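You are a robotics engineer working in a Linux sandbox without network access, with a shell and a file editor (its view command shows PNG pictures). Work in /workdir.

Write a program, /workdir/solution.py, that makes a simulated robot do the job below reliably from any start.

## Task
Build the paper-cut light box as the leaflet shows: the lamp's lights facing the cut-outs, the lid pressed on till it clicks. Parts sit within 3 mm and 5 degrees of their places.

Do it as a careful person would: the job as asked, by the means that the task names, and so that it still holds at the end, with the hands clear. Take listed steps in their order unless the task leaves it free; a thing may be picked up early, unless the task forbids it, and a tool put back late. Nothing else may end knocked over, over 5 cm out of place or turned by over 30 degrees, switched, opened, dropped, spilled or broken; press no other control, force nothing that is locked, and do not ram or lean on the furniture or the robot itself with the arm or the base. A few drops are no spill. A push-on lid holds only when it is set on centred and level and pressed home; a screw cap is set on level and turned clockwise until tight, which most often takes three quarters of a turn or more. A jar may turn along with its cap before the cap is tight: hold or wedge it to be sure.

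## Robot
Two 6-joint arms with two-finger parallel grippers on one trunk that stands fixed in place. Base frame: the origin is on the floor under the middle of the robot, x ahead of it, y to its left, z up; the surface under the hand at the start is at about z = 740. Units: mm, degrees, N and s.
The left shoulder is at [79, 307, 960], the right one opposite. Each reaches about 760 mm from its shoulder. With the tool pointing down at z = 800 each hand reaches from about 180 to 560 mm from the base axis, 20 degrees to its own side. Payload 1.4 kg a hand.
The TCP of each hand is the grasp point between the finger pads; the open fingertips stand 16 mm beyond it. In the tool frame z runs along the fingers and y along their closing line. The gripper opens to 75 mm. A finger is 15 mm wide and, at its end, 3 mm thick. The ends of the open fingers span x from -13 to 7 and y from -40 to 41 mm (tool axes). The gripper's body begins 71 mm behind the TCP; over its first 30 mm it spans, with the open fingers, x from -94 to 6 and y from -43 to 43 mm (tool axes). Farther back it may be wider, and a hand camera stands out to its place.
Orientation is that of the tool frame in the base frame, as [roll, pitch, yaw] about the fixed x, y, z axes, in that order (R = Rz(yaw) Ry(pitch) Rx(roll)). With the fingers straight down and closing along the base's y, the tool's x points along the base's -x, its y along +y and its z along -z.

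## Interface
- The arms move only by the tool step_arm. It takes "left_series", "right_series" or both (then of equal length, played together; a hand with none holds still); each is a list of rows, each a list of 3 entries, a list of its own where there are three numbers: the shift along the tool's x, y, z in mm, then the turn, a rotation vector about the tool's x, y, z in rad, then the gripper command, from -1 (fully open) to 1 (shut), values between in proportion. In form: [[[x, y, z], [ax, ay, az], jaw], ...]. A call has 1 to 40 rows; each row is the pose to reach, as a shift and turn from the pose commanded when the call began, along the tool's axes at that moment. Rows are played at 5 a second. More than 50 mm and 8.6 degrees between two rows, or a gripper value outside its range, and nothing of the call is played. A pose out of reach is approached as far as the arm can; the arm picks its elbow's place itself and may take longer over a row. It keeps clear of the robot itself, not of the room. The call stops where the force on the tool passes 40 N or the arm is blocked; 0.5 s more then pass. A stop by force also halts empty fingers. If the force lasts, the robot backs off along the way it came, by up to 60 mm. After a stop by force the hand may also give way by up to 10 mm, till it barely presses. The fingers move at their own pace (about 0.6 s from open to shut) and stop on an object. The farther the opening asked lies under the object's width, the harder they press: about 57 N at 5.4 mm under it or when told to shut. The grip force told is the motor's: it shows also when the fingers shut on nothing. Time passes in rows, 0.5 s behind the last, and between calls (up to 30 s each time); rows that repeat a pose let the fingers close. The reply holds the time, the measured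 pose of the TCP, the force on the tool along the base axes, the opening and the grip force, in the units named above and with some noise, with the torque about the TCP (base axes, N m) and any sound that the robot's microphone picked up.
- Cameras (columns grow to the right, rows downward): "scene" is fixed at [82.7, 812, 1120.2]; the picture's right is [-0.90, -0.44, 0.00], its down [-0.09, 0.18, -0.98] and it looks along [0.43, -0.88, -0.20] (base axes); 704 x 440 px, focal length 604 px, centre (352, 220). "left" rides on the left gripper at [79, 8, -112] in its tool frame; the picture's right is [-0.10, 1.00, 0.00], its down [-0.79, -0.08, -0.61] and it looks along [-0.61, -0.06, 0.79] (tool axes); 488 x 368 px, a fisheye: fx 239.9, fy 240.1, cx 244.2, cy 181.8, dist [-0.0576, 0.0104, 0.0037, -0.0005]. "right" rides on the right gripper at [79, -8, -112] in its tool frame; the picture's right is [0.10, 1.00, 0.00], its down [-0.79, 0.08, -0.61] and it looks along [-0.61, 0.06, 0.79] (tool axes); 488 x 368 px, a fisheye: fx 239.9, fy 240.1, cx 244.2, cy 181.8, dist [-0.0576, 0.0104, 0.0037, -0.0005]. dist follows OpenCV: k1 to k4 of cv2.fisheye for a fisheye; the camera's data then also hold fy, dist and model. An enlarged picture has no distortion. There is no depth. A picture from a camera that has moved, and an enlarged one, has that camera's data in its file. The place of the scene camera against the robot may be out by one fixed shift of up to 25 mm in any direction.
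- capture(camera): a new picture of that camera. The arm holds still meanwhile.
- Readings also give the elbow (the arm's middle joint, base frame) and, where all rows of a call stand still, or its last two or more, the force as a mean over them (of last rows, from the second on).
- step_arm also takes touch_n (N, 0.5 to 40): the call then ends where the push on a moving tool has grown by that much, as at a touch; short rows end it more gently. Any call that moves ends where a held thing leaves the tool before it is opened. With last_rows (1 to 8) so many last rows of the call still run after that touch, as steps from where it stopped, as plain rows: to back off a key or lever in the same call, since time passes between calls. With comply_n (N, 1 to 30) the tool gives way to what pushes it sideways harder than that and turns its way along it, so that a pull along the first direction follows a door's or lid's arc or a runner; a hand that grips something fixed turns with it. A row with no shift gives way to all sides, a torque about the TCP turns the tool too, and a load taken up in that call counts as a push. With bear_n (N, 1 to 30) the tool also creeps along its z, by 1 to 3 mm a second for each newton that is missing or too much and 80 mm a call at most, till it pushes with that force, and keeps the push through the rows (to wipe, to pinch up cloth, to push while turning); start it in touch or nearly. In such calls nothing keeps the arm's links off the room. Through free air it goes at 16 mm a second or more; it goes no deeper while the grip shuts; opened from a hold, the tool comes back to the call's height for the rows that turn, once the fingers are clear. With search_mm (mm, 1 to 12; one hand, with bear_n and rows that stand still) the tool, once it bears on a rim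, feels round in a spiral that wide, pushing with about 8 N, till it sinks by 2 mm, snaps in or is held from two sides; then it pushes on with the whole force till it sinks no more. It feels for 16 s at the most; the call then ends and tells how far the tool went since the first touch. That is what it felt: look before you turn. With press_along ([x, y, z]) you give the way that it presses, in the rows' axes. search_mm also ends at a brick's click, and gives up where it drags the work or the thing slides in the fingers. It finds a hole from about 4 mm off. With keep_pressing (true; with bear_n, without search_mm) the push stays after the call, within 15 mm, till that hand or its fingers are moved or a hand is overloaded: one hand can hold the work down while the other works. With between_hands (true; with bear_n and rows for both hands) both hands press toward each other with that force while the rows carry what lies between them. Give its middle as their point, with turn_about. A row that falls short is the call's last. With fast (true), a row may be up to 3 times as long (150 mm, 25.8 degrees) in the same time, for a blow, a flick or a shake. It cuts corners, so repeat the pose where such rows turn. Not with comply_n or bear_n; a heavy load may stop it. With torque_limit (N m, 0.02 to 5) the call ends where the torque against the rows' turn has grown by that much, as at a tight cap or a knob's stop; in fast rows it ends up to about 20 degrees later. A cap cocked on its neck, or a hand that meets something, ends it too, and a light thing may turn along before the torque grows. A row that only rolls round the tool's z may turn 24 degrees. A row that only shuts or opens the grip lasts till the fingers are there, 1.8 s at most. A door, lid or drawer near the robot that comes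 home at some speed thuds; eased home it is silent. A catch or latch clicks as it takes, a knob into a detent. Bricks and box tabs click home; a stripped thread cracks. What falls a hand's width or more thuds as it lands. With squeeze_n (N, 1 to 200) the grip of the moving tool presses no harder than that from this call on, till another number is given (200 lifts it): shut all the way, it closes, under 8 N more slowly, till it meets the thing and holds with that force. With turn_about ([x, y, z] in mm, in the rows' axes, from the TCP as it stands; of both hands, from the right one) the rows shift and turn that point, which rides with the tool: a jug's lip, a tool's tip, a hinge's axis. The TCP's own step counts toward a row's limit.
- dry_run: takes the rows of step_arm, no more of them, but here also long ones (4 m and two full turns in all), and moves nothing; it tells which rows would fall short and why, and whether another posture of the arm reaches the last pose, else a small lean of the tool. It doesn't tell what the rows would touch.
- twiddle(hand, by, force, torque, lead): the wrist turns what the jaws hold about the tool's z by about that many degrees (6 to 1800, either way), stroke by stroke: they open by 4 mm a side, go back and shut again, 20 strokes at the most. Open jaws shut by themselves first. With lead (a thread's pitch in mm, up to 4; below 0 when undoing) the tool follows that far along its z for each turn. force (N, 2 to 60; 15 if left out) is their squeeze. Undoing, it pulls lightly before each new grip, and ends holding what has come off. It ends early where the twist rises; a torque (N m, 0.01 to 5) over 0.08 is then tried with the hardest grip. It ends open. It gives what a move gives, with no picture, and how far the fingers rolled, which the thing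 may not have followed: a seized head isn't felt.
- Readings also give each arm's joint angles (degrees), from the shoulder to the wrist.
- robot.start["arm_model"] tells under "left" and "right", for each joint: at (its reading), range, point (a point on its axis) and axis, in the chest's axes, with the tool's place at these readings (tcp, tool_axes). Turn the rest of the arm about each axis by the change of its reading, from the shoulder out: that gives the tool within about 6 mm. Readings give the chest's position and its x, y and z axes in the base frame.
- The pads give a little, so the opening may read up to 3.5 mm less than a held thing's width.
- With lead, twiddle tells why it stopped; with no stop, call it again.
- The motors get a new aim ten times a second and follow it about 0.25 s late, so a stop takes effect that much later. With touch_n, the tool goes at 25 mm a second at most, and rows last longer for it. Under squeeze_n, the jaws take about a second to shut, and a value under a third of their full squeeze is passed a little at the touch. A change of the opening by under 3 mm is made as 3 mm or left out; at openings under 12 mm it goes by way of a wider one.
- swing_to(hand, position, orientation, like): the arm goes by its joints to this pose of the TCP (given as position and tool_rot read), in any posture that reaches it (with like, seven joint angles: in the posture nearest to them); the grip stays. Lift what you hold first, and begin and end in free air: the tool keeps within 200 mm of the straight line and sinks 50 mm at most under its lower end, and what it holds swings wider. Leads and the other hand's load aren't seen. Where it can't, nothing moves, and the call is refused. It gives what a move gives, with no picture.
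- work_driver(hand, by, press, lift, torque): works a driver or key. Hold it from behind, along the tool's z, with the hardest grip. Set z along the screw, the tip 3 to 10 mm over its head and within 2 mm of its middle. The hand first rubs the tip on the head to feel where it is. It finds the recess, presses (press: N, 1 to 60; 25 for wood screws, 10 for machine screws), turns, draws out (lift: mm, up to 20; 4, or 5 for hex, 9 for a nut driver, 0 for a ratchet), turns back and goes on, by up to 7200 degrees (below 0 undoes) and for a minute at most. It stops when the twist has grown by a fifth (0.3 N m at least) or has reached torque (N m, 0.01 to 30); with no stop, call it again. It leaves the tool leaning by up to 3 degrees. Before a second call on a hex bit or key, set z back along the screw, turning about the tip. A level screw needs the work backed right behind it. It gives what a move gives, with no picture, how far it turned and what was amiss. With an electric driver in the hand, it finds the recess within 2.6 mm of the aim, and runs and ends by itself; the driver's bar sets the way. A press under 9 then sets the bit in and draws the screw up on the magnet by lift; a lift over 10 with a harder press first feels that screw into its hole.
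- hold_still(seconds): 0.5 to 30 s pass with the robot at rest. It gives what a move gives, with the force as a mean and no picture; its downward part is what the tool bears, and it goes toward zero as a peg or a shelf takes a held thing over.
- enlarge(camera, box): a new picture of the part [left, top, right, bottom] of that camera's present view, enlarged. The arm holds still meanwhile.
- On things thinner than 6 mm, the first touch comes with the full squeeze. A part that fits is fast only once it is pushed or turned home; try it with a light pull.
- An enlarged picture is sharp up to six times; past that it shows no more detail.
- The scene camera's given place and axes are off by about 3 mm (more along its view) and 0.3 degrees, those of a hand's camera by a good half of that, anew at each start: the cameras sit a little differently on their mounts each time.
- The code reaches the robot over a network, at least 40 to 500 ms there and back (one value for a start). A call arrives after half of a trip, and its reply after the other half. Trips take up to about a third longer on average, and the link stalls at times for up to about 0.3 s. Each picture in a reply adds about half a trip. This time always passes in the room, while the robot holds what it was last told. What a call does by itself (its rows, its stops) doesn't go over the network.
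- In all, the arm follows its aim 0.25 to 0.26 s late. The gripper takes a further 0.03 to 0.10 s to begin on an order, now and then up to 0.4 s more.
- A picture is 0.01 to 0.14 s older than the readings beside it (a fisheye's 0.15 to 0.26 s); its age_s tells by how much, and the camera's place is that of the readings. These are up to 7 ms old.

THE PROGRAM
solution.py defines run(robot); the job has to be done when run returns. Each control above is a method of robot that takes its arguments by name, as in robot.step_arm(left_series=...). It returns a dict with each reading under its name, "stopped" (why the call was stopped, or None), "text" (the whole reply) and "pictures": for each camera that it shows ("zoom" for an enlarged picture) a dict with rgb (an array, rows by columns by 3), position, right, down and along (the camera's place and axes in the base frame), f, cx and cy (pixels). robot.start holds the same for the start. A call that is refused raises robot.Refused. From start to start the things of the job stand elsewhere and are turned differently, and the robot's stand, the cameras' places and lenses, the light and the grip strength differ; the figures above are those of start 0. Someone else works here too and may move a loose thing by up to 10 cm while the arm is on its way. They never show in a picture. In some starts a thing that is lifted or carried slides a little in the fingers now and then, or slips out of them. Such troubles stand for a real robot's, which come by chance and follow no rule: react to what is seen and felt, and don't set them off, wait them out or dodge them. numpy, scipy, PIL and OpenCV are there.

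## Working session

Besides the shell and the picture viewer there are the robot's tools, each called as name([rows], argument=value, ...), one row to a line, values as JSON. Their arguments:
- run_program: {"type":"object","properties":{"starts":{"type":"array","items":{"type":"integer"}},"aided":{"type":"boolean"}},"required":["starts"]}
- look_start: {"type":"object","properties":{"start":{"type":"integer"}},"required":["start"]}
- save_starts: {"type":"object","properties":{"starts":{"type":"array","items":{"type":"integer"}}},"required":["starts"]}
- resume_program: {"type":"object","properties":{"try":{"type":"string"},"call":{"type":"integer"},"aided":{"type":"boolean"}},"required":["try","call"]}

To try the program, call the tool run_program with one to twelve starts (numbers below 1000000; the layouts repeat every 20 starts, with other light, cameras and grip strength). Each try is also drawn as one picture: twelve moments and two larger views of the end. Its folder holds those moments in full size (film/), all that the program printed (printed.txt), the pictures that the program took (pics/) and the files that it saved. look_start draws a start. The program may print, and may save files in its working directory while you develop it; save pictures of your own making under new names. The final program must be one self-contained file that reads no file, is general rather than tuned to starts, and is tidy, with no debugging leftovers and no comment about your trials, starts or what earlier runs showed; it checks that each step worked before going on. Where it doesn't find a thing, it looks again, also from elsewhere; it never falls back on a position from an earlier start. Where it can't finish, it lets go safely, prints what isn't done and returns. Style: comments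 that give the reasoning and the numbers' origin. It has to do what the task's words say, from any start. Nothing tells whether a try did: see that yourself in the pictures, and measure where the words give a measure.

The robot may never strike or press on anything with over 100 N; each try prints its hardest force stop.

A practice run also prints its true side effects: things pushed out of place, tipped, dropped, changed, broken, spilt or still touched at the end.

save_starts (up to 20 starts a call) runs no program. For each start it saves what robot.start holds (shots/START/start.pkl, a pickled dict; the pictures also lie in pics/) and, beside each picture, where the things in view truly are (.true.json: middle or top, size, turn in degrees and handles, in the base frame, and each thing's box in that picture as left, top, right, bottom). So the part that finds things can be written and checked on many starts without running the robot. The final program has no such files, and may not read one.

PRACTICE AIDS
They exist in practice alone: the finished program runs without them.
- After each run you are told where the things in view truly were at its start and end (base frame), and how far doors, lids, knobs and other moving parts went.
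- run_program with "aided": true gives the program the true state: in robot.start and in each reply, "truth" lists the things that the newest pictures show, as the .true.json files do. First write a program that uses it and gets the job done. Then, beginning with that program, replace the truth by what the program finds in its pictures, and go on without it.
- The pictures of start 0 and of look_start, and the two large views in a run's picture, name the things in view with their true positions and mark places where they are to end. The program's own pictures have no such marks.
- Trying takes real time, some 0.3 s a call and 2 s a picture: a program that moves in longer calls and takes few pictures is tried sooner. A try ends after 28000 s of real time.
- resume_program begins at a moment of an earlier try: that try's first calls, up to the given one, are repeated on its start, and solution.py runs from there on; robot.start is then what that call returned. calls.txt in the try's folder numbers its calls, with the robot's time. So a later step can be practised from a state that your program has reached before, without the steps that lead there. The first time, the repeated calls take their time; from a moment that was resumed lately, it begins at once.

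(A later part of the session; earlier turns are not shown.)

```bash
cd /workdir && cat src/b_vision.py
```

```text
# ------------------------------------------------------------------------------------- vision

class Shot:
    """One picture of a hand camera, whole (fisheye) or enlarged (pinhole)."""

    def __init__(self, arm, picture):
        self.arm, self.rgb = arm, picture['rgb']
        self.dist = picture.get('dist') if picture.get('model') == 'fisheye' else None
        self.focal = np.array([picture['f'], picture.get('fy', picture['f'])])
        self.centre = np.array([picture['cx'], picture['cy']]) - .5
        self.zoom = picture['f'] / 240
        # Logarithms make an edge's strength the same under any brightness and colour cast.
        light = np.log(cv2.GaussianBlur(self.rgb.astype(np.float32), (0, 0), .6) + 12)
        red, green, blue = cv2.split(light)
        self.tones = cv2.merge([(red + green + blue) / 3, 1.5 * (red - blue),
                                1.5 * (green - (red + blue) / 2)])
        self.maps = {}

    def pixels(self, points):
        """Where points given in the camera's frame appear."""
        flat, depth = points[..., :2], points[..., 2:]
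        if self.dist is None:
            return flat / np.maximum(depth, 1e-3) * self.focal + self.centre
        off_axis = np.hypot(flat[..., :1], flat[..., 1:]) + 1e-9
        angle = np.arctan2(off_axis, depth)
        bend = np.polyval([*self.dist[::-1], 1], angle * angle)
        return flat * (angle * bend / off_axis) * self.focal + self.centre

    def project(self, points, camera=None):
        return self.pixels(moved(inv(self.arm.camera if camera is None else camera), points))

    def shows(self, pixels):
        height, width = self.rgb.shape[:2]
        u, v = pixels[..., 0], pixels[..., 1]
        inside = (u > 3) & (u < width - 4) & (v > 3) & (v < height - 4)
        if self.dist is not None:      # the fisheye's picture is a disc
            inside &= np.hypot(u - self.centre[0], v - self.centre[1]) < .97 * self.focal[0]
        return inside

    def sample(self, pixels):
        where = pixels.astype(np.float32).reshape(len(pixels), -1, 2)
        found = cv2.remap(self.tones, where, None, cv2.INTER_CUBIC,
                          borderMode=cv2.BORDER_REPLICATE)
        return found.reshape(pixels.shape[:-1] + (3,))

    def traces(self, T, points, ways):
        """For edge points of a body at pose T: pixels, unit normals, and pixels per mm of edge."""
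        to_camera = inv(self.arm.camera) @ T
        points = moved(to_camera, points)
        pixels = self.pixels(points)
        along = self.pixels(points + spun(to_camera, ways)) - pixels
        return pixels, unit(along)[..., ::-1] * [-1, 1], norm(along, axis=-1)

    def nearest_edge(self, pixels, normals, reach):
        """How far along each normal the likeliest edge lies, and a weight for its strength."""
        steps = np.arange(-np.ceil(reach) - 1, np.ceil(reach) + 1.01, .5)
        line = pixels[:, None] + steps[:, None] * normals[:, None]
        beside = 1.2 * normals[:, None, ::-1] * [-1, 1]
        profile = sum(self.sample(line + k * beside) for k in (-1, 0, 1)) / 3
        slope = norm(profile[:, 2:] - profile[:, :-2], axis=-1)
        before, here, after, steps = slope[:, :-2], slope[:, 1:-1], slope[:, 2:], steps[2:-2]
        merit = np.minimum(here, .25) * np.exp(-(steps / reach) ** 2)
        merit *= (here >= before) & (here > after)
        best = np.arange(len(pixels)), merit.argmax(1)
        a, b, c = before[best], here[best], after[best]
        offset = steps[best[1]] + np.clip(.25 * (a - c) / np.minimum(a - 2 * b + c, -1e-6), -.5, .5)
        # Grain makes slopes of about 0.02 a pixel; a clear edge has 0.08 or more.
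        return offset, np.clip((b - .02) / .06, 0, 1) * (merit[best] > 0)

    def edge_maps(self, blur):
        """Blurred edge strength above its surroundings, for twelve directions of the normal."""
        if blur not in self.maps:
            gx, gy = (cv2.Sobel(self.tones, -1, *order, scale=1 / 8) for order in ((1, 0), (0, 1)))
            straight, slanted = (gx * gx - gy * gy).sum(2), 2 * (gx * gy).sum(2)
            maps = []
            for angle in np.arange(12) * np.pi / 6:
                power = np.maximum(straight * np.cos(angle) + slanted * np.sin(angle), 0)
                near = cv2.GaussianBlur(np.minimum(np.sqrt(power) / .12, 1), (0, 0), blur)
                maps.append(near - cv2.GaussianBlur(near, (0, 0), 4 * blur))
            self.maps[blur] = np.array(maps)
        return self.maps[blur]

    def rate(self, poses, points, ways, blur):
        """How well edge points fall on edges of their own direction, for many poses at once."""
        maps, scores = self.edge_maps(blur), []
        for batch in np.array_split(poses, 1 + len(poses) * len(points) // 100000):
            pixels, normals, scale = self.traces(batch, points, ways)
            seen = self.shows(pixels)
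            u, v = np.moveaxis(np.where(seen[..., None], pixels + .5, 0).astype(int), -1, 0)
            way = np.rint(np.arctan2(normals[..., 1], normals[..., 0]) * 12 / np.pi).astype(int)
            scores.append((maps[way % 12, v, u] * seen * np.minimum(scale, 1.5)).sum(1))
        return np.concatenate(scores)


def behind_blocks(eye, points, blocks):
    rays = points - eye
    rays = np.where(abs(rays) < 1e-9, 1e-9, rays)[:, None]
    # The blocks are shrunk a little, so that they don't hide the edges that lie on them.
    a, b = (blocks[:, 0] + .25 - eye) / rays, (blocks[:, 1] - .25 - eye) / rays
    enter, leave = np.minimum(a, b).max(-1), np.maximum(a, b).min(-1)
    return ((enter < leave) & (enter < 1) & (leave > 0)).any(1)


def behind_balls(eye, points, centres, radii):
    rays, centres = points - eye, centres - eye
    distance = norm(centres, axis=1)
    centres, radii, distance = (a[distance > radii] for a in (centres, radii, distance))
    along = unit(rays) @ centres.T
    nearest = np.clip(along, 0, norm(rays, axis=1)[:, None])
    return (distance ** 2 - 2 * nearest * along + nearest ** 2 < radii ** 2).any(1)


def peaks(scores, spots, apart, count):
    """The best spots, no two of them closer than apart (given for each coordinate)."""
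    scores, best = scores.copy(), []
    while len(best) < count and np.isfinite(scores.max()):
        best.append(spots[scores.argmax()])
        scores[(abs(spots - best[-1]) <= apart).all(1)] = -np.inf
    return best


def sensitivity(T, points, pull):
    """How residuals with these gradients change with a twist of the pose T."""
    back = inv(T)
    pull = spun(back, pull)
    return np.c_[pull, np.radians(np.cross(moved(back, points), pull))]


class Fit:
    """Moves hands and parts till their edges lie on those of the pictures.

    slack gives, for each body that may move, how far its place is expected to be off (six
    numbers along its own axes). All other bodies hold still and anchor the cameras.
    """

    def __init__(self, world, shots, slack):
        self.world, self.shots = world, shots
        self.slack = {body: np.array(sigma, float) for body, sigma in slack.items()}
        self.expected = self.state()

    def state(self):
        return {body: body.place for body in self.slack}

    def restore(self, state):
        for body, place in state.items():
            body.place = place

    def visible(self, shots):
        """For each shot and body, the edge points in view."""
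        views = []
        for shot, body in itertools.product(shots, self.world.bodies):
            points = moved(body.pose, body.shape.points)
            index = np.flatnonzero(shot.shows(shot.project(points)))
            index = index[~self.world.hidden(shot.arm.camera[:3, 3], points[index])]
            if len(index):
                views.append((shot, body, body.shape.points[index], body.shape.ways[index]))
        return views

    @staticmethod
    def match(view, reach):
        shot, body, points, ways = view
        pixels, normals, scale = shot.traces(body.pose, points, ways)
        offset, strength = shot.nearest_edge(pixels, normals, reach * shot.zoom ** .6)
        # Points that crowd into few pixels tell less than their number says.
        share = np.minimum(scale / shot.zoom, 1) * shot.shows(pixels)
        return pixels + offset[:, None] * normals, normals, offset, strength, share

    def descend(self, views, matches, reach):
        """One Gauss-Newton step; far matches count less (Cauchy weights)."""
        column = {body: slice(6 * k, 6 * k + 6) for k, body in enumerate(self.slack)}
        stiffness = np.concatenate([sigma ** -2 for sigma in self.slack.values()])
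        matrix = np.diag(stiffness)
        force = -stiffness * np.concatenate([gap(self.expected[b], b.place) for b in self.slack])
        for (shot, body, points, _), (found, normals, _, strength, share) in zip(views, matches):
            points = moved(body.pose, points)
            probes = points + np.r_[np.zeros((1, 3)), .1 * np.eye(3)][:, None]
            misses = ((shot.project(probes) - found) * normals).sum(-1)
            miss, pull = misses[0], (misses[1:] - misses[0]).T / .1
            jacobian = np.zeros((len(points), len(force)))
            for mover, sign in ((body, 1), (body.parent, 1), (shot.arm, -1)):
                if mover in column:
                    jacobian[:, column[mover]] += sign * sensitivity(mover.pose, points, pull)
            blur = shot.zoom ** .6
            weight = strength * share / (1 + (4 * miss / (reach * blur)) ** 2) / blur
            matrix += jacobian.T @ (jacobian * weight[:, None])
            force -= jacobian.T @ (weight * miss)
        step = np.linalg.solve(matrix, force)
        self.restore({body: body.place @ twist(step[column[body]]) for body in self.slack})

    def refine(self, reaches=(6, 4, 3, 2), shots=None):
        """Fits from the present poses. Returns how many edge points then agree, less a few
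        for having strayed far."""
        views = self.visible(shots or self.shots)
        for reach in reaches:
            matches = [self.match(view, reach) for view in views]
            for _ in range(2):
                self.descend(views, matches, reach)
        self.agree = dict.fromkeys(self.world.bodies, 0.)
        self.seen = dict.fromkeys(self.world.bodies, 0.)
        self.anchors = dict.fromkeys(self.world.arms, 0.)
        for view in views:
            shot, body = view[:2]
            _, _, offset, strength, share = self.match(view, 2)
            agree = (strength * share * np.exp(-(offset / shot.zoom ** .6) ** 2)).sum()
            self.agree[body] += agree
            self.seen[body] += share.sum()
            self.anchors[shot.arm] += 0 if body.parent in self.world.arms else agree
        surprise = sum(norm(gap(self.expected[body], body.place) / sigma) ** 2
                       for body, sigma in self.slack.items())
        return sum(self.agree.values()) - min(surprise / 2, 10)

    def support(self, *bodies):
        """The share of these bodies' visible edges that the pictures confirm."""
        return sum(self.agree[b] for b in bodies) / max(sum(self.seen[b] for b in bodies), 15)

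    def best_of(self, body, places, shots=None, reaches=(5, 3, 2)):
        """Tries a body at several places and keeps the fit that agrees best."""
        start, results = self.state(), []
        for place in places:
            self.restore({**start, body: place})
            results.append((self.refine(reaches, shots), self.state()))
        self.restore(max(results, key=lambda result: result[0])[1])
        self.refine((3, 2), shots)

    def search_camera(self, shot, edges, origin, reach, step, count, blur):
        """Shifts the still parts' edges over a grid of twists about an origin, then fits the
        camera from the best few."""
        points = np.vstack([moved(body.pose, points) for body, points, _ in edges])
        ways = np.vstack([spun(body.pose, ways) for body, _, ways in edges])
        every = 1 + len(points) // 250
        spots = grid(*map(span, reach, step))
        scores = shot.rate(origin @ twist(spots) @ inv(origin), points[::every], ways[::every], blur)
        best = twist(peaks(scores, spots, 2.1 * np.array(step), count))
        places = origin @ inv(best) @ inv(origin) @ shot.arm.place
        self.best_of(shot.arm, [shot.arm.place, *places], [shot], (3 * blur, 2 * blur, 3, 2))

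    def sweep_table(self, shot):
        """Finds the kit anywhere within the arms' reach."""
        edges = []
        for body in self.world.bodies:
            index = ~self.world.hidden(shot.arm.camera[:3, 3], moved(body.pose, body.shape.points), [])
            edges.append((body, body.shape.points[index], body.shape.ways[index]))
        self.search_camera(shot, edges, pose(), (200, 200, 0, 0, 0, 12), (8, 8, 1, 1, 1, 3), 8, 3)

    def aim_camera(self, shot, degrees):
        """Finds by how much a camera is turned from where it is read."""
        edges = [view[1:] for view in self.visible([shot]) if view[1].parent is not shot.arm]
        if sum(len(points) for _, points, _ in edges) > 40:
            self.search_camera(shot, edges, shot.arm.camera, [0] * 3 + [degrees] * 3,
                               (1, 1, 1, .7, .7, 1.4), 2 + int(degrees / 2), 2)

    def shift_camera(self, shot, body):
        """Finds by how much a camera is shifted against a body close before it."""
        edges = [view[1:] for view in self.visible([shot]) if view[1] is body]
        if edges:
            self.search_camera(shot, edges, body.pose, (12, 12, 12, 0, 0, 0), [1.5] * 6, 4, 2)

    def seek(self, body, reach, step, centre=np.eye(4), count=4):
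        """Searches a body's place on a grid of twists (half widths and steps) about a centre."""
        spots = grid(*map(span, reach, step))
        poses, scores = body.pose @ centre @ twist(spots) @ inv(centre), np.zeros(len(spots))
        for shot in self.shots:
            if shot.dist is not None:
                eye = moved(inv(body.pose), [shot.arm.camera[:3, 3]])[0]
                index = np.flatnonzero(~behind_blocks(eye, body.shape.points, body.shape.blocks))
                index = index[::1 + len(index) // 70]
                scores += shot.rate(poses, body.shape.points[index], body.shape.ways[index], 2.5)
        best = peaks(scores, spots, 1.5 * np.array(step), count)
        places = [body.place @ centre @ twist(spot) @ inv(centre) for spot in best]
        self.best_of(body, [body.place] + places, [s for s in self.shots if s.dist is not None])
```

```bash
cd /workdir && cat src/c_arm.py src/d_world.py
```

```text
# -------------------------------------------------------------------------------- arm control

FRICTION = np.array([.35, 1.1, .9, .8, .7, .55])    # degrees by which a joint trails its aim
STIFFNESS = np.array([80, 80, 80, 25, 10, 10.])     # N m/rad, roughly, from the force readings
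LEVERS = np.array([9, 9, 7, 5, 4, 3.])              # mm that the hand sweeps for each degree


class Goal:
    """A tool pose, judged at probe points that ride on the tool, with a tolerance (mm) along
    each axis of a reference pose."""

    def __init__(self, tool, probes, reference, tolerance):
        self.tool, self.probes = tool, probes
        self.scale = reference[:3, :3] / tolerance

    def errors(self, tools):
        miss = (moved(tools, self.probes) - moved(self.tool, self.probes)) @ self.scale
        return miss.reshape(miss.shape[:-2] + (-1,))

    def miss(self, arm):
        """The worst error, in tolerances."""
        return abs(self.errors(arm.pose)).max()


class Arm(Body):
    """One arm. As a Body, its pose is the best knowledge of where the tool truly is."""

    def __init__(self, world, name, side):
        super().__init__(name, None, np.eye(4))
        self.world, self.side, self.opening = world, side, 75.
        start = world.robot.start
        self.offsets = np.zeros(6)     # true joint angles less the read ones
        self.slip = np.eye(4)          # what the offsets leave unexplained near the last look
        self.stations = []             # pairs of read joint angles and seen tool pose
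        self.seen_at = np.full(6, np.inf)              # the joint angles at the last look
        self.note(start)
        picture = start['pictures'][name]
        axes = np.c_[picture['right'], picture['down'], picture['along']]
        camera = pose(picture['position'], Rotation.from_matrix(axes).as_matrix())
        self.mount = inv(chain(side, self.q)[0]) @ camera
        self.aim, self.way = self.q.copy(), np.zeros(6)
        # A joint rests at aim - sag - way * friction. Both are learned with a Kalman filter.
        self.trail = np.c_[np.zeros(6), FRICTION]
        self.doubt = np.tile(np.diag([.3, .09]), (6, 1, 1))

    @property
    def camera(self):
        return self.pose @ self.mount

    @property
    def load(self):
        return next((body for body in self.world.bodies if body.parent is self), None)

    def tool_at(self, q):
        return inv(self.world.board_pose) @ chain(self.side, q + self.offsets)[0] @ self.slip

    def joints_at(self, T):
        return joints_for(self.side, self.world.board_pose @ T @ inv(self.slip)) - self.offsets

    def trust(self):
        """Keeps what a look has shown of the tool's pose, for the moves near it."""
        self.slip = np.eye(4)
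        self.slip = inv(self.tool_at(self.q)) @ self.place

    def balls(self, q, opening=None, tool=None, loaded=False):
        """Centres and radii of balls that fill the arm at joint angles q: 12 for the links, then
        the gripper's, then points on its load."""
        centres, radii = link_balls(chain(self.side, q + self.offsets)[1])
        hand = gripper_balls(self.side, self.width if opening is None else opening)
        if loaded and self.load:
            shape = self.load.shape
            rim = moved(self.load.place, np.r_[shape.corners, shape.points[::7]])
            hand = np.r_[hand, np.c_[rim, np.zeros(len(rim))]]
        tool = self.tool_at(q) if tool is None else tool
        return (np.concatenate([moved(inv(self.world.board_pose), centres),
                                moved(tool, hand[:, :3])], -2), np.r_[radii, hand[:, 3]])

    def note(self, reply):
        """Takes over a reply's readings. The tool's pose sharpens the rounded joint angles."""
        q = np.delete(reply[self.name + '_joint angles'], 2)
        R = Rotation.from_euler('xyz', reply[self.name + '_tool_rot'], degrees=True).as_matrix()
        tools = chain(self.side, q + np.r_[np.zeros((1, 6)), np.eye(6) * .1])[0]
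        noise = np.array([.15] * 3 + [.07] * 3)
        jacobian = (gap(tools[0], tools[1:]) / .1 / noise).T
        miss = gap(tools[0], pose(reply[self.name + '_position'], R)) / noise
        self.q = q + np.linalg.solve(jacobian.T @ jacobian + np.eye(6) / .07 ** 2,
                                     jacobian.T @ miss)
        self.width = reply[self.name + '_gripper_width']
        self.place = self.tool_at(self.q)

    def send(self, aims, **options):
        """Plays joint aims as rows. A stop leaves the robot's own aim unknown, near the hand."""
        jaw = 1 - self.opening / 37.5
        for first in range(0, len(aims), 40):
            batch = np.array(aims[first:first + 40])
            steps = gap(chain(self.side, self.aim)[0], chain(self.side, batch)[0])
            rows = [[step[:3].tolist(), np.radians(step[3:]).tolist(), jaw] for step in steps]
            reply = self.world.call('step_arm', **{self.name + '_series': rows}, **options)
            self.aim = batch[-1]
            if reply['stopped']:
                self.aim, self.way = self.q.copy(), np.zeros(6)
                self.doubt[:, 0, 0] += 1
                break
        return reply

    def follow(self, path, free=True, **options):
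        """Moves through joint angles, leading each joint by its friction.

        free says that nothing is touched, so that what the joints trail by can be learned.
        """
        start, at, aims = self.q, self.q, [self.aim]
        run = np.zeros(6)              # how far each joint was sent since it last turned back
        for q in path:
            step = q - at
            moving = abs(step) > np.where(np.sign(step) == self.way, .01, .12)
            run = np.where(moving & (np.sign(step) != self.way), 0, run) + moving * abs(step)
            self.way, at = np.where(moving, np.sign(step), self.way), np.where(moving, q, at)
            aim = np.where(moving, q + self.trail[:, 0] + self.way * self.trail[:, 1], aims[-1])
            aims.append(np.clip(aim, LOWEST - [0, 0, 6, 0, 0, 0] + .3, HIGHEST - .3))
        reply = self.send(aims[1:] + aims[-1:], **options)
        self.doubt[:, 0, 0] += min(.1, .003 * abs(self.q - start).max())
        if free and not reply['stopped']:
            for j in np.flatnonzero(run):
                row = np.array([1, self.way[j]])
                self.doubt[j] += np.eye(2) * .004
                gain = self.doubt[j] @ row / (row @ self.doubt[j] @ row + .003)
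                self.trail[j] += gain * (self.aim[j] - self.q[j] - row @ self.trail[j])
                self.doubt[j] -= np.outer(gain, row @ self.doubt[j])
            self.trail = np.clip(self.trail, [-3, .1], [3, 2.5])
        return reply

    def sweep(self, corners):
        """Goes from joint angles to joint angles, easing in and out of each leg."""
        path, at = [], self.q
        for corner in corners:
            # 50 mm by the levers is well inside a row's limits of 50 mm and 8.6 degrees.
            count = 2 + int(max(abs(corner - at) @ LEVERS / 50, abs(corner - at).sum() / 7) * 1.5)
            share = np.arange(1, count + 1) / count
            path += list(at + np.outer(share * share * (3 - 2 * share), corner - at))
            at = corner
        return self.follow(path)

    def glide(self, T, step=8, **options):
        """Moves the tool along a straight line."""
        way = gap(self.pose, T)
        count = 1 + int(max(norm(way[:3]) / step, norm(way[3:]) / 2))
        path = self.joints_at(self.pose @ twist(np.outer(np.arange(1, count + 1) / count, way)))
        if leeway(path).min() < -4 or abs(np.diff(np.r_[[self.q], path], axis=0)).max() > 25:
            raise Trouble(f'the {self.name} arm cannot reach along its line')
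        return self.follow(path, **options)

    def settle(self, goal, rounds=6):
        """Creeps to a pose. A joint that turns back lands less surely than one that goes on,
        so each round moves only the set of joints that promises the smallest error."""
        for _ in range(rounds):
            errors = goal.errors(self.tool_at(self.q + np.r_[np.zeros((1, 6)), np.eye(6) * .1]))
            error, jacobian = errors[0], (errors[1:] - errors[0]).T / .1
            if abs(error).max() < 1:
                return
            choices = []
            for chosen in grid(*[(0, 1)] * 6)[1:]:
                active = jacobian * chosen
                step = -np.linalg.solve(active.T @ active + .1 * np.eye(6), active.T @ error)
                step = np.clip(self.q + step, LOWEST - [0, 0, 3, 0, 0, 0], HIGHEST) - self.q
                risk = np.where(np.sign(step) == self.way, .05, .15) * chosen
                choices.append((norm(error + active @ step) ** 2 + norm(active * risk) ** 2
                                + .1 * step @ step, step * chosen))
            step = min(choices, key=lambda choice: choice[0])[1]
            count = 1 + int(abs(step).sum() / 3)
            self.follow(self.q + np.outer(np.arange(1, count + 1) / count, step))

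    def press(self, rest, newtons):
        """Pushes straight down on what the tool rests on at these joint angles.

        A lower pose as the aim would also bend the soft wrist and shove the work aside, so each
        joint's aim is led by just the torque that it has to give.
        """
        heights = self.tool_at(rest + np.r_[np.zeros((1, 6)), np.eye(6)])[:, 2, 3]
        lead = np.degrees(newtons * np.degrees(heights[0] - heights[1:]) / 1000 / STIFFNESS)
        aim = rest + lead + self.trail[:, 0] + np.clip(lead, -1, 1) * self.trail[:, 1]
        aim = np.clip(aim, LOWEST - [0, 0, 6, 0, 0, 0] + .3, HIGHEST - .3)
        count = 2 + int(abs(aim - self.aim).sum() / 3)
        self.way = np.sign(lead)
        return self.send([*np.linspace(self.aim, aim, count)[1:], aim, aim])

    def grip(self, opening):
        """Works the fingers and returns the opening that they come to."""
        self.opening = opening
        self.send([self.aim] * 5)      # a second: they take 0.6 s and may start 0.4 s late
        return self.width

    def shoot(self):
        return Shot(self, self.world.call('capture', camera=self.name)['pictures'][self.name])

    def enlarge(self, whole, focus):
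        """A list with an enlargement that holds the focus points, if they are in view."""
        pixels = whole.project(focus)
        pixels = pixels[whole.shows(pixels)]
        if len(pixels) < 2:
            return []
        size = np.array(whole.rgb.shape[1::-1])
        half = np.clip(np.ptp(pixels, axis=0).max() / 2 + 12, 45, 120)
        middle = np.clip((pixels.min(0) + pixels.max(0)) / 2, half, size - half)
        reply = self.world.call('enlarge', camera=self.name,
                                box=np.r_[middle - half, middle + half].tolist())
        return [Shot(self, reply['pictures']['zoom'])]


# ------------------------------------------------------------------- the scene and ways through it

MAT_HEIGHT = 748                       # the table's top plus the board's 8 mm; refined by the looks
SPARE = 25                             # mm kept free around a travelling arm
HAND_SLACK = [8, 8, 8, 2, 2, 2]
STANDING = [4, 4, .01, .01, .01, 2]    # the slack of a thing that may have slid on the mat


def block_distance(points, T, hull):
    """Signed distance of points from a block."""
    beyond = abs(moved(inv(T), points) - hull.mean(0)) - np.ptp(hull, axis=0) / 2
    return norm(np.maximum(beyond, 0), axis=-1) + np.minimum(beyond.max(-1), 0)


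def ball_distance(a, a_radii, b, b_radii):
    """The least distance between two sets of balls."""
    squares = ((a * a).sum(-1)[..., None] + (b * b).sum(-1)[..., None, :]
               - 2 * a @ np.swapaxes(b, -1, -2))
    return (np.sqrt(np.maximum(squares, 0)) - a_radii[:, None] - b_radii).min((-1, -2))


class World:
    """The robot, the bodies that it has found, and what keeps the arms off them."""

    def __init__(self, robot):
        self.robot, self.bodies = robot, []
        self.random = np.random.default_rng(0)
        self.board_pose = pose([450, 0, MAT_HEIGHT])   # only a frame to work in till it is found
        self.arms = [Arm(self, 'left', 1), Arm(self, 'right', -1)]

    def other(self, arm):
        return self.arms[arm is self.arms[0]]

    def call(self, control, **arguments):
        reply = getattr(self.robot, control)(**arguments)
        if 'left_position' in reply:
            for arm in self.arms:
                arm.note(reply)
        return reply

    def hidden(self, eye, points, arms=None):
        covered = np.zeros(len(points), bool)
        for body in self.bodies:
            back = inv(body.pose)
            covered |= behind_blocks(moved(back, [eye])[0], moved(back, points), body.shape.blocks)
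        for arm in self.arms if arms is None else arms:
            covered |= behind_balls(eye, points, *arm.balls(arm.q, tool=arm.pose))
        return covered

    def calibrate(self, arms):
        """Explains all looks so far by one pose of the board and constant joint offsets."""
        for arm in arms:
            arm.stations = [s for s in arm.stations if abs(s[0] - arm.q).max() > 8][-11:]
            arm.stations.append((arm.q, arm.pose))
        origin = pose([*self.board_pose[:2, 3], MAT_HEIGHT])

        def misses(values):
            # The board lies level; the readings are some degrees off; posture adds 0.5 degrees.
            parts = [values / np.r_[200, 200, 4, .3, .3, 20, [1.5] * 12]]
            for arm, offsets in zip(self.arms, values[6:].reshape(2, 6)):
                if arm.stations:
                    q, seen = map(np.array, zip(*arm.stations))
                    miss = gap(chain(arm.side, q + offsets)[0], origin @ twist(values[:6]) @ seen)
                    parts.append((miss / [2.5, 2.5, 2.5, .5, .5, .5]).ravel())
            return np.concatenate(parts)

        guess = np.r_[gap(origin, self.board_pose), self.arms[0].offsets, self.arms[1].offsets]
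        values = least_squares(misses, guess, loss='soft_l1', f_scale=2, max_nfev=15).x
        self.board_pose = origin @ twist(values[:6])
        for arm, offsets in zip(self.arms, values[6:].reshape(2, 6)):
            arm.offsets = offsets
            arm.trust()

    def obstacles(self, ignore):
        to_board = inv(self.board_pose)
        blocks = [(np.eye(4), [(-2000, -2000, -100), (2000, 2000, 0)]),
                  # the leaflet leans back from just behind the board; a wall stands to the right
                  (pose([MAT[0], 0, -8], turn(1, 28)), [(0, -330, 0), (200, 330, 305)]),
                  (np.eye(4), [(-2000, -900, 0), (2000, -650, 2000)]),
                  # the robot's own plate and mast
                  (to_board, [(-76, -425, 815), (163, 425, 872)]),
                  (to_board, [(-60, -50, 872), (60, 50, 2000)])]
        blocks += [(pose([x, y, 0]), [(-12, -51, 0), (12, 51, HOLDER_HEIGHT)]) for x, y in HOLDERS]
        blocks += [(pose([*LAMP_HOLDER, 0]), [(-19, -69, 0), (19, 69, HOLDER_HEIGHT)])]
        blocks += [(body.pose, body.shape.hull) for body in self.bodies[1:]
                   if body not in ignore and not isinstance(body.parent, Arm)]
        return [(T, np.array(hull, float)) for T, hull in blocks]

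    def clearance(self, arm, q, opening=None, ignore=(), alone=False):
        """mm of free space round an arm and its load, for rows of joint angles.

        Bodies in ignore don't count, nor does the other arm if alone is set.
        """
        centres, radii = arm.balls(q, opening, loaded=arm.load not in ignore)
        free = np.full(len(q), np.inf)
        for T, hull in self.obstacles(ignore):
            free = np.minimum(free, (block_distance(centres, T, hull) - radii).min(-1))
        upper, hand = slice(0, 6), slice(12, None)
        free = np.minimum(free, ball_distance(centres[:, upper], radii[upper],
                                              centres[:, hand], radii[hand]))
        if not alone:
            other = self.other(arm)
            free = np.minimum(free, ball_distance(
                centres, radii, *other.balls(other.q, loaded=other.load not in ignore)))
        return free

    def route(self, arm, goal, counts=(60, 250)):
        """Joint angles to pass on the way to a goal, from a roadmap that is checked as needed."""
        ends = np.array([arm.q, goal])
        room = self.clearance(arm, ends)

        def passable(q):
            # Next to the two ends, where it may be tight, the room needed grows with the way.
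            away = abs(q[:, None] - ends) @ LEVERS
            needed = np.minimum(SPARE, (room - 1.5 + .06 * away).min(1))
            return (self.clearance(arm, q) >= needed) & (leeway(q) > min(0, *leeway(ends)) - 1)

        def link_is_free(a, b):
            count = 3 + int(abs(b - a) @ LEVERS / 20)
            return passable(a + np.outer(np.linspace(0, 1, count), b - a)).all()

        if link_is_free(*ends):
            return [goal]
        tools = arm.tool_at(ends)
        escapes = np.concatenate([arm.joints_at(backed(raised(tools, up), back))
                                  for up, back in grid((0, 15, 40, 80), (0, 25, 60))[1:]])
        for count in counts:
            between = arm.q + np.outer(self.random.uniform(-.1, 1.1, count), goal - arm.q)
            spread = self.random.normal(size=(count, 6)) * self.random.uniform(3, 25, (count, 1))
            nodes = np.r_[escapes, between + spread]
            nodes = np.r_[ends, nodes[passable(nodes)]]
            lengths = norm((nodes[:, None] - nodes) * LEVERS, axis=-1) + 20
            checked = set()
            for _ in range(600):
                distance, previous = dijkstra(lengths, indices=1, return_predecessors=True)
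                if np.isinf(distance[0]):
                    break
                path = [0]
                while path[-1] != 1:
                    path.append(previous[path[-1]])
                for a, b in set(zip(path, path[1:])) - checked:
                    checked.add((a, b))
                    if not link_is_free(nodes[a], nodes[b]):
                        lengths[a, b] = lengths[b, a] = np.inf
                        break
                else:
                    return list(nodes[path[1:]])
        return None

    def travel(self, arm, goal):
        """Takes an arm through free air to joint angles; the other one makes way if it must."""
        other = self.other(arm)
        crowded = self.clearance(arm, goal[None])[0] < min(
            SPARE, self.clearance(arm, goal[None], alone=True)[0])
        if crowded and other.load is None:
            self.park(other)
        for _ in range(3):
            corners = self.route(arm, goal)
            if corners is None and other.load is None:
                self.park(other)
            elif corners is not None and not arm.sweep(corners)['stopped']:
                return
        raise Trouble(f'the {arm.name} arm finds no free way')

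    def go(self, arm, T):
        """Travels to a tool pose. What the last look taught holds only near where it was made."""
        if abs(arm.joints_at(T) - arm.q).max() > 15:
            arm.slip = np.eye(4)
        self.travel(arm, np.clip(arm.joints_at(T), LOWEST, HIGHEST))

    def park(self, arm):
        """Draws an arm back to its own side, high over the board's end."""
        goal = np.array([-10., -15, 85, 60, 90, 0])
        if abs(goal - arm.q).max() > 3:
            corners = self.route(arm, goal)
            if corners is None or arm.sweep(corners)['stopped']:
                raise Trouble(f'the {arm.name} arm cannot draw back')
            arm.slip = np.eye(4)

    def viewpoints(self, arm, targets, merit, distances):
        """Joint angles from which an arm's camera sees most of the target points, best first.

        merit rates directions from the targets to the camera; about 1 is worth a quarter of them.
        """
        count, draw = 6000, self.random
        outward = unit(draw.normal(size=(count, 3)) * [1, 1, .5] + [0, 0, .8])
        distance = draw.uniform(*distances, count)
        # The fingers point roughly at the targets: beside them lies the picture's free half.
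        ahead = unit(-outward + .2 * draw.normal(size=(count, 3)))
        across = unit(np.cross(ahead, draw.normal(size=(count, 3))))
        R = np.stack([np.cross(across, ahead), across, ahead], -1)
        eyes = targets.mean(0) + outward * distance[:, None]
        tools = pose(eyes - R @ arm.mount[:3, 3], R)
        q = arm.joints_at(tools)
        cost = distance / 200 + abs(q - arm.q) @ LEVERS / 1500 - merit(outward)
        order = [k for k in np.argsort(cost) if leeway(q[k]) > 6][:300]
        order = np.array(order, int)[self.clearance(arm, q[order]) > SPARE + 15][:50]
        gripper = gripper_balls(arm.side, arm.width)
        for k in order:
            seen = ~self.hidden(eyes[k], targets, [self.other(arm)])
            local = moved(inv(tools[k]), targets)
            seen &= ~behind_balls(arm.mount[:3, 3], local, gripper[:, :3], gripper[:, 3] + 5)
            rays = unit(moved(inv(arm.mount), local))
            seen &= (rays[:, 2] > .7) & (abs(rays[:, 1]) < .62)     # well inside the picture
            cost[k] -= 4 * seen.mean()
        return q[order[cost[order].argsort()]]

    def watch(self, arm, targets, merit=lambda outward: outward[:, 2], distances=(190, 330)):
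        """Takes an arm's camera to the best place to look from that it finds a way to."""
        arm.slip = np.eye(4)
        for goal in self.viewpoints(arm, targets, merit, distances)[:12]:
            corners = self.route(arm, goal, counts=(60,))
            if corners is not None and not arm.sweep(corners)['stopped']:
                return
        raise Trouble(f'the {arm.name} camera finds no place to look from')
```

```bash
cd /workdir && cat src/e_scene.py src/f_plan.py
```

```text
# ------------------------------------------------------------------------------ finding the kit

# The leaflet's order, from the window backward, with each cut-out's tones against the grey mat:
# lightness, red over blue and green over the other two, as Shot reckons them.
CUT_OUTS = {'snowman': (.1, 0, 0), 'fir tree': (-.7, -.3, .4), 'village': (-.7, 1.1, -.55),
            'mountain': (-.35, -.7, .3), 'night sky': (-.8, -1, -.1)}
CARD, LAMP = (2, 139, 100), (15, 138, 98)
SURE, LIKELY = .5, .35                 # shares of a body's edges that pictures have to confirm


class Scene(World):
    """Finds the kit and keeps track of it."""

    def __init__(self, robot):
        super().__init__(robot)
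        self.board = Body('board', board_shape(), pose())
        self.frame = Body('frame', frame_shape(), pose([*FRAME_MARK, 0]))
        self.cards = [Body('cut-out', panel_shape(*CARD), pose([x, y, 0])) for x, y in HOLDERS]
        self.lamp = Body('lamp', panel_shape(*LAMP), pose([*LAMP_HOLDER, 0]))
        self.lid = Body('lid', lid_shape(), pose())

    def find_board(self):
        """Looks from both sides, and from other places if that shows no board."""
        kit = [self.board, self.frame, self.lamp, *self.cards]
        for x, y, pitch in ((330, 190, 15), (380, 230, 28), (290, 260, 5)):
            self.bodies = []
            for arm in self.arms:
                R = turn(2, -15 * arm.side) @ turn(1, -pitch) @ DOWN
                self.go(arm, inv(self.board_pose) @ pose([x, y * arm.side, 1000 + 2 * pitch], R))
            shots, supports = [arm.shoot() for arm in self.arms], []
            self.bodies = kit
            for shot in shots:
                fit = Fit(self, [shot], {shot.arm: [100, 100, 15, 4, 4, 8]})
                fit.sweep_table(shot)
                fit.aim_camera(shot, 3)
                supports.append(fit.support(self.board))
            # Each camera puts the board somewhere in the base frame; the two have to agree.
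            boards = [chain(arm.side, arm.q)[0] @ inv(arm.pose) for arm in self.arms]
            if min(supports) > SURE and norm(gap(*boards)[:3]) < 80:
                self.board_pose = pose([*boards[0][:2, 3], MAT_HEIGHT])
                self.calibrate(self.arms)
                return
            for arm in self.arms:
                arm.place = arm.tool_at(arm.q)
        raise Trouble('the board with the kit is not to be seen')

    def look(self, arms, part=None, slack=None, focus=None):
        """Fits these hands' cameras, the frame and the bodies in slack to new pictures.

        The frame and the given part are searched for if they aren't where they should be.
        """
        shots = [arm.shoot() for arm in arms]
        for shot in shots:
            arm = shot.arm
            fit = Fit(self, [shot], {arm: HAND_SLACK})
            fit.refine()
            if abs(arm.q - arm.seen_at).max() > 10 or fit.support(self.board) < SURE:
                fit.restore(fit.expected)
                fit.aim_camera(shot, 7 if len(arm.stations) < 3 else 4)
            arm.seen_at = arm.q
        zooms = [] if focus is None else [z for s in shots for z in s.arm.enlarge(s, focus)]
        slack = {**dict.fromkeys(arms, HAND_SLACK), self.frame: STANDING, **(slack or {})}
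        fit = Fit(self, shots + zooms, slack)
        fit.refine((4, 3, 2, 2))
        for body in (self.frame, part):
            if body and fit.support(body) < SURE and self.search_near(body, shots, fit):
                fit = Fit(self, shots + zooms, slack)
                fit.refine((4, 3, 2, 2))
        # Only a view that holds enough of the standing kit tells where a hand is on the board.
        self.calibrate([arm for arm in arms if fit.anchors[arm] > 60])
        return fit

    def search_near(self, body, shots, fit):
        """Searches a body wherever it can have got to. Says whether anything was changed."""
        if body.parent is None and body in (self.frame, self.lid):
            return fit.seen[body] > 40 and self.search_mat(body, shots)
        if body.parent is self.frame:                  # it may hang anywhere in its slot
            Fit(self, shots, {body: [1, 1, 30, 1, .3, .3]}).seek(
                body, (0, 0, 60, 0, 0, 0), [2] * 6)
        elif body.parent in [shot.arm for shot in shots]:          # it may slide in the fingers
            Fit(self, shots, {body: [4, 10, 10, 12, 4, 2]}).seek(
                body, (15, 0, 15, 0, 28, 0), (2.5, 1, 2.5, 1, 2, 1), inv(body.place))
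        else:
            Fit(self, shots, fit.slack).shift_camera(shots[0], body)
        return True

    def search_mat(self, body, shots):
        """Searches these pictures for a thing that stands loose near where it was."""
        fit = Fit(self, shots, {body: [100, 100, .01, .01, .01, 90]})
        fit.seek(body, (120, 160, 0, 0, 0, 90), (5, 5, 1, 1, 1, 5))
        if fit.support(body) > SURE and fit.seen[body] > 30:
            return True
        fit.restore(fit.expected)
        return False

    def find_loose(self, body):
        """Looks for the lid or the frame from new places."""
        around = body.pose[:3, 3] + grid(span(100, 50), span(140, 70), [30])
        for arm in [arm for arm in self.arms if arm.load is None] * 2:
            self.watch(arm, around, distances=(280, 400))
            if self.search_mat(body, self.look([arm]).shots):
                return
        raise Trouble(f'the {body.name} is not to be seen')

    def tones_of(self, shot, points):
        """The median tones at those of the points that a picture shows, or None."""
        pixels = shot.project(points)
        seen = shot.shows(pixels) & ~self.hidden(shot.arm.camera[:3, 3], points)
        return np.median(shot.sample(pixels)[seen], axis=0) if seen.sum() >= 5 else None

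    def name_cards(self, shots):
        """Tells the cut-outs apart by their colours, and sorts them into the leaflet's order."""
        bare = grid(span(140, 20), span(340, 20), [.5])
        band = grid((-1.1, 1.1), span(60, 5), (89, 95))
        tones = []
        for card in self.cards:
            views = [(self.tones_of(shot, moved(card.pose, band)), self.tones_of(shot, bare))
                     for shot in shots]
            views = [a - b for a, b in views if a is not None and b is not None]
            if not views:
                return False
            tones.append(np.mean(views, axis=0))
        wanted = np.array(list(CUT_OUTS.values()))
        order = min(itertools.permutations(range(5)),
                    key=lambda order: norm(np.array(tones)[list(order)] - wanted))
        self.cards = [self.cards[k] for k in order]
        for card, name in zip(self.cards, CUT_OUTS):
            card.name = name
        return True

    def survey(self):
        """Finds the board, then the cut-outs and the lid from the front."""
        self.find_board()
        front = grid((-130, -20), span(280, 40), (0, 90))
        for _ in range(3):
            for arm in self.arms:
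                self.watch(arm, front[front[:, 1] * arm.side > -130],
                           lambda outward: outward[:, 2] - outward[:, 0], distances=(320, 420))
            fit = self.look(self.arms)
            if fit.support(self.board) > SURE and self.name_cards(fit.shots):
                break
        else:
            raise Trouble('the cut-outs are not to be seen')
        self.lid.place = pose([-80, 0, 0])             # the search starts amid the free mat
        self.bodies.append(self.lid)
        if not self.search_mat(self.lid, fit.shots):
            self.find_loose(self.lid)


# ------------------------------------------------------------------------------ choosing grips
# A grip is the tool's pose in the frame of the part. Costs are in points: one is worth 8 mm
# more of a slide into the slot.

APPROACH, LIFT, HOVER = 35, 30, RIM + 13
HAND_OVER = 10                         # the cost of passing a panel to the other hand


def thickness(part):
    """What lies between the fingers: a panel, or the lid's knob."""
    return np.ptp(part.shape.blocks[-1], axis=0)[0]


def panel_grips(shape):
    """Ways to pinch a panel by the faces of its solid top or side band, and their costs."""
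    half_thick, half_wide, high = shape.hull[1]
    side, lean, along, depth = grid((-1, 1), span(88, 4), span(60, 10), (4, 9, 14)).T
    R = turn(0, lean) @ turn(2, 90 * side) @ DOWN
    grips = pose(np.c_[0 * along, along, high - depth] - R @ [0, 0, 16], R)
    pad = grid(np.arange(-43, 7, 2), [0], np.arange(-19, 16, 2))
    pad = pad[pad[:, 0] > pad[:, 2] - 21]              # a finger's face is a triangle
    _, y, z = np.moveaxis(abs(moved(grips, pad)), -1, 0)
    area = 4 * ((y < half_wide) & (z < high) & ((z > high - 16) | (y > half_wide - 13))).sum(1)
    balls = gripper_balls(0, 2 * half_thick + 14)
    room = block_distance(moved(grips, balls[:, :3]), pose(), shape.hull) - balls[:, 3]
    good = (room[:, balls[:, 2] < -40].min(1) > 6) & (area > 200)
    return grips[good], 500 / area[good] + abs(grips[good, 1, 3]) / 60


def release_heights(part, frame, grips):
    """How high in the frame a panel has to be let go. The fingers stay over the rim: between
    two cut-outs they would have no room to open."""
    balls = gripper_balls(0, thickness(part) + 14)
    centres, heights = moved(grips, balls[:, :3]), np.arange(FLOOR, 80, 2)
    room = np.array([(block_distance(centres + [0, 0, height], pose(), frame.shape.hull)
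                      - balls[:, 3]).min(1) for height in heights])
    release = heights[np.minimum((room < 4).sum(0), len(heights) - 1)]
    # A camera that hangs below the fingers has to stay over the holders.
    return np.maximum(release, HOLDER_HEIGHT + 12 - (centres[..., 2] - balls[:, 3]).min(1))


def overhang(arm, grips):
    """How far a gripper reaches past the middle of a panel, toward the other hand."""
    balls = gripper_balls(arm.side, 40)
    return (balls[:, 3] - arm.side * moved(grips, balls[:, :3])[..., 1]).max(-1)


def strain(room):
    """A cost for little leeway in the joints; under 4 degrees is too little to correct in."""
    return np.where(room < 4, np.inf, np.maximum(14 - room, 0) ** 2 / 20)


class Planner(Scene):
    """Chooses the arm and the grip for each part."""

    def seated(self):
        return [body for body in self.bodies if body.parent is self.frame]

    def seat_pose(self, part, height):
        """A part's pose over its place. The lid fits both ways round; the nearer is taken."""
        if part is self.lid:
            facing = self.frame.pose[:3, 0] @ part.pose[:3, 0]
            return raised(self.frame.pose @ pose(R=turn(2, 0 if facing > 0 else 180)), height)
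        x = LAMP_BAY if part is self.lamp else SLOTS[self.cards.index(part)]
        return raised(self.frame.pose @ pose([x, 0, 0]), height)

    def pose_cost(self, arm, tools, opening, ignore):
        """For each sequence of tool poses: the strain, or infinity if it is too tight there."""
        q = arm.joints_at(np.array(tools))
        cost = strain(leeway(q).min(0))
        for row in q:
            able = np.isfinite(cost)
            room = self.clearance(arm, row[able], opening, ignore, alone=True)
            cost[able] += np.where(room < 8, np.inf, np.maximum(25 - room, 0) / 8)
        return cost

    def grip_costs(self, part):
        """The grips on a panel and, for each arm, what it costs to seat the panel from each:
        directly, at best with up to two hand-overs, and if the grip is to be taken in the air."""
        grips, holding = panel_grips(part.shape)
        release = release_heights(part, self.frame, grips)
        tools = [self.seat_pose(part, height) @ grips for height in (HOVER + 0 * release, release)]
        ignore = (part, self.frame, *self.seated())
        direct = {arm: holding + release / 8 + self.pose_cost(arm, tools, 20, ignore)
                  for arm in self.arms}
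        meeting = inv(self.board_pose) @ pose([370, 0, MAT_HEIGHT + 160]) @ grips
        aloft = {arm: strain(leeway(arm.joints_at(meeting))) for arm in self.arms}
        reach, best = {arm: overhang(arm, grips) for arm in self.arms}, direct
        for _ in range(2):
            taken = {arm: best[arm] + aloft[arm] for arm in self.arms}
            passed = {arm: np.where(reach[arm][:, None] + reach[other] < -10, taken[other], np.inf)
                      for arm, other in (self.arms, self.arms[::-1])}
            best = {arm: np.minimum(direct[arm], holding + HAND_OVER + passed[arm].min(1))
                    for arm in self.arms}
        return grips, direct, best, taken

    def plan_take(self, part):
        """The arm, the grip and the tilt with which to draw a panel from its holder.

        A holder at the edge of the reach is met with the fingers tilted away from the robot.
        """
        grips, direct, best, _ = self.grip_costs(part)
        choices = []
        for arm, tilt in itertools.product(self.arms, range(0, 21, 3)):
            able = np.flatnonzero(np.isfinite(best[arm]))
            tools = part.pose @ swivelled(grips[able], turn(1, -tilt))
            cost = best[arm][able] + .6 * tilt + self.pose_cost(
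                arm, [tools, raised(tools, APPROACH)], 45, (part,))
            if np.isfinite(cost).any():
                k = able[cost.argmin()]
                choices.append((cost.min(), arm, grips[k], tilt, direct[arm][k] <= best[arm][k]))
        if not choices:
            raise Trouble(f'the {part.name} is out of reach')
        return min(choices, key=lambda choice: choice[0])[1:]

    def plan_hand_over(self, part):
        """Where in the air to hold a panel, and the other hand's grip on it."""
        giver, taker, held = part.parent, self.other(part.parent), inv(part.place)
        grips, direct, best, taken = self.grip_costs(part)
        worth = np.where(overhang(taker, grips) + overhang(giver, held) < -4, taken[taker], np.inf)
        spins = self.random.uniform(-25, 25, (600, 3))
        spots = self.random.uniform((280, -120, 100), (460, 120, 280), (600, 3))
        places = inv(self.board_pose) @ twist(np.c_[spots + [0, 0, MAT_HEIGHT], spins])
        giving = [places @ held, places @ raised(held, APPROACH)]
        cost = norm(spins, axis=1) / 30 + self.pose_cost(giver, giving, 45, ())
        choices = []
        for k in np.argsort(worth)[:25]:
            taking = [places @ grips[k], places @ raised(grips[k], APPROACH)]
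            total = cost + worth[k] + self.pose_cost(taker, taking, 55, (part,))
            for a, b in ((0, 0), (0, 1), (1, 0)):
                able = np.isfinite(total)
                room = ball_distance(*giver.balls(giver.joints_at(giving[a][able]), 45),
                                     *taker.balls(taker.joints_at(taking[b][able]), 55))
                total[able] += np.where(room < 4, np.inf, np.maximum(20 - room, 0) / 8)
            choices.append((total.min(), places[total.argmin()], grips[k],
                            direct[taker][k] <= best[taker][k]))
        total, *choice = min(choices, key=lambda choice: choice[0])
        if np.isinf(total):
            raise Trouble(f'the {part.name} cannot be handed over')
        return choice

    def plan_lid(self):
        """The arm and the grip on the knob: closing level, leaning only as the reach needs."""
        heading, lean = grid(np.arange(0, 360, 10), span(50, 5)).T
        R = turn(2, heading) @ turn(1, lean) @ DOWN
        grips = pose([0, 0, KNOB_MIDDLE] - R @ [-2.5, 0, 6], R)
        taking = [self.lid.pose @ raised(grips, height) for height in (0, APPROACH)]
        seating = [self.seat_pose(self.lid, height) @ grips for height in (HOVER, RIM - 15)]
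        choices = []
        for arm in self.arms:
            cost = abs(lean) / 8 + self.pose_cost(arm, taking, 55, (self.lid,))
            cost += self.pose_cost(arm, seating, 40, (self.lid, self.frame, *self.seated()))
            choices.append((cost.min(), arm, grips[cost.argmin()]))
        cost, arm, grip = min(choices, key=lambda choice: choice[0])
        if np.isinf(cost):
            raise Trouble('the lid is out of reach')
        return arm, grip
```

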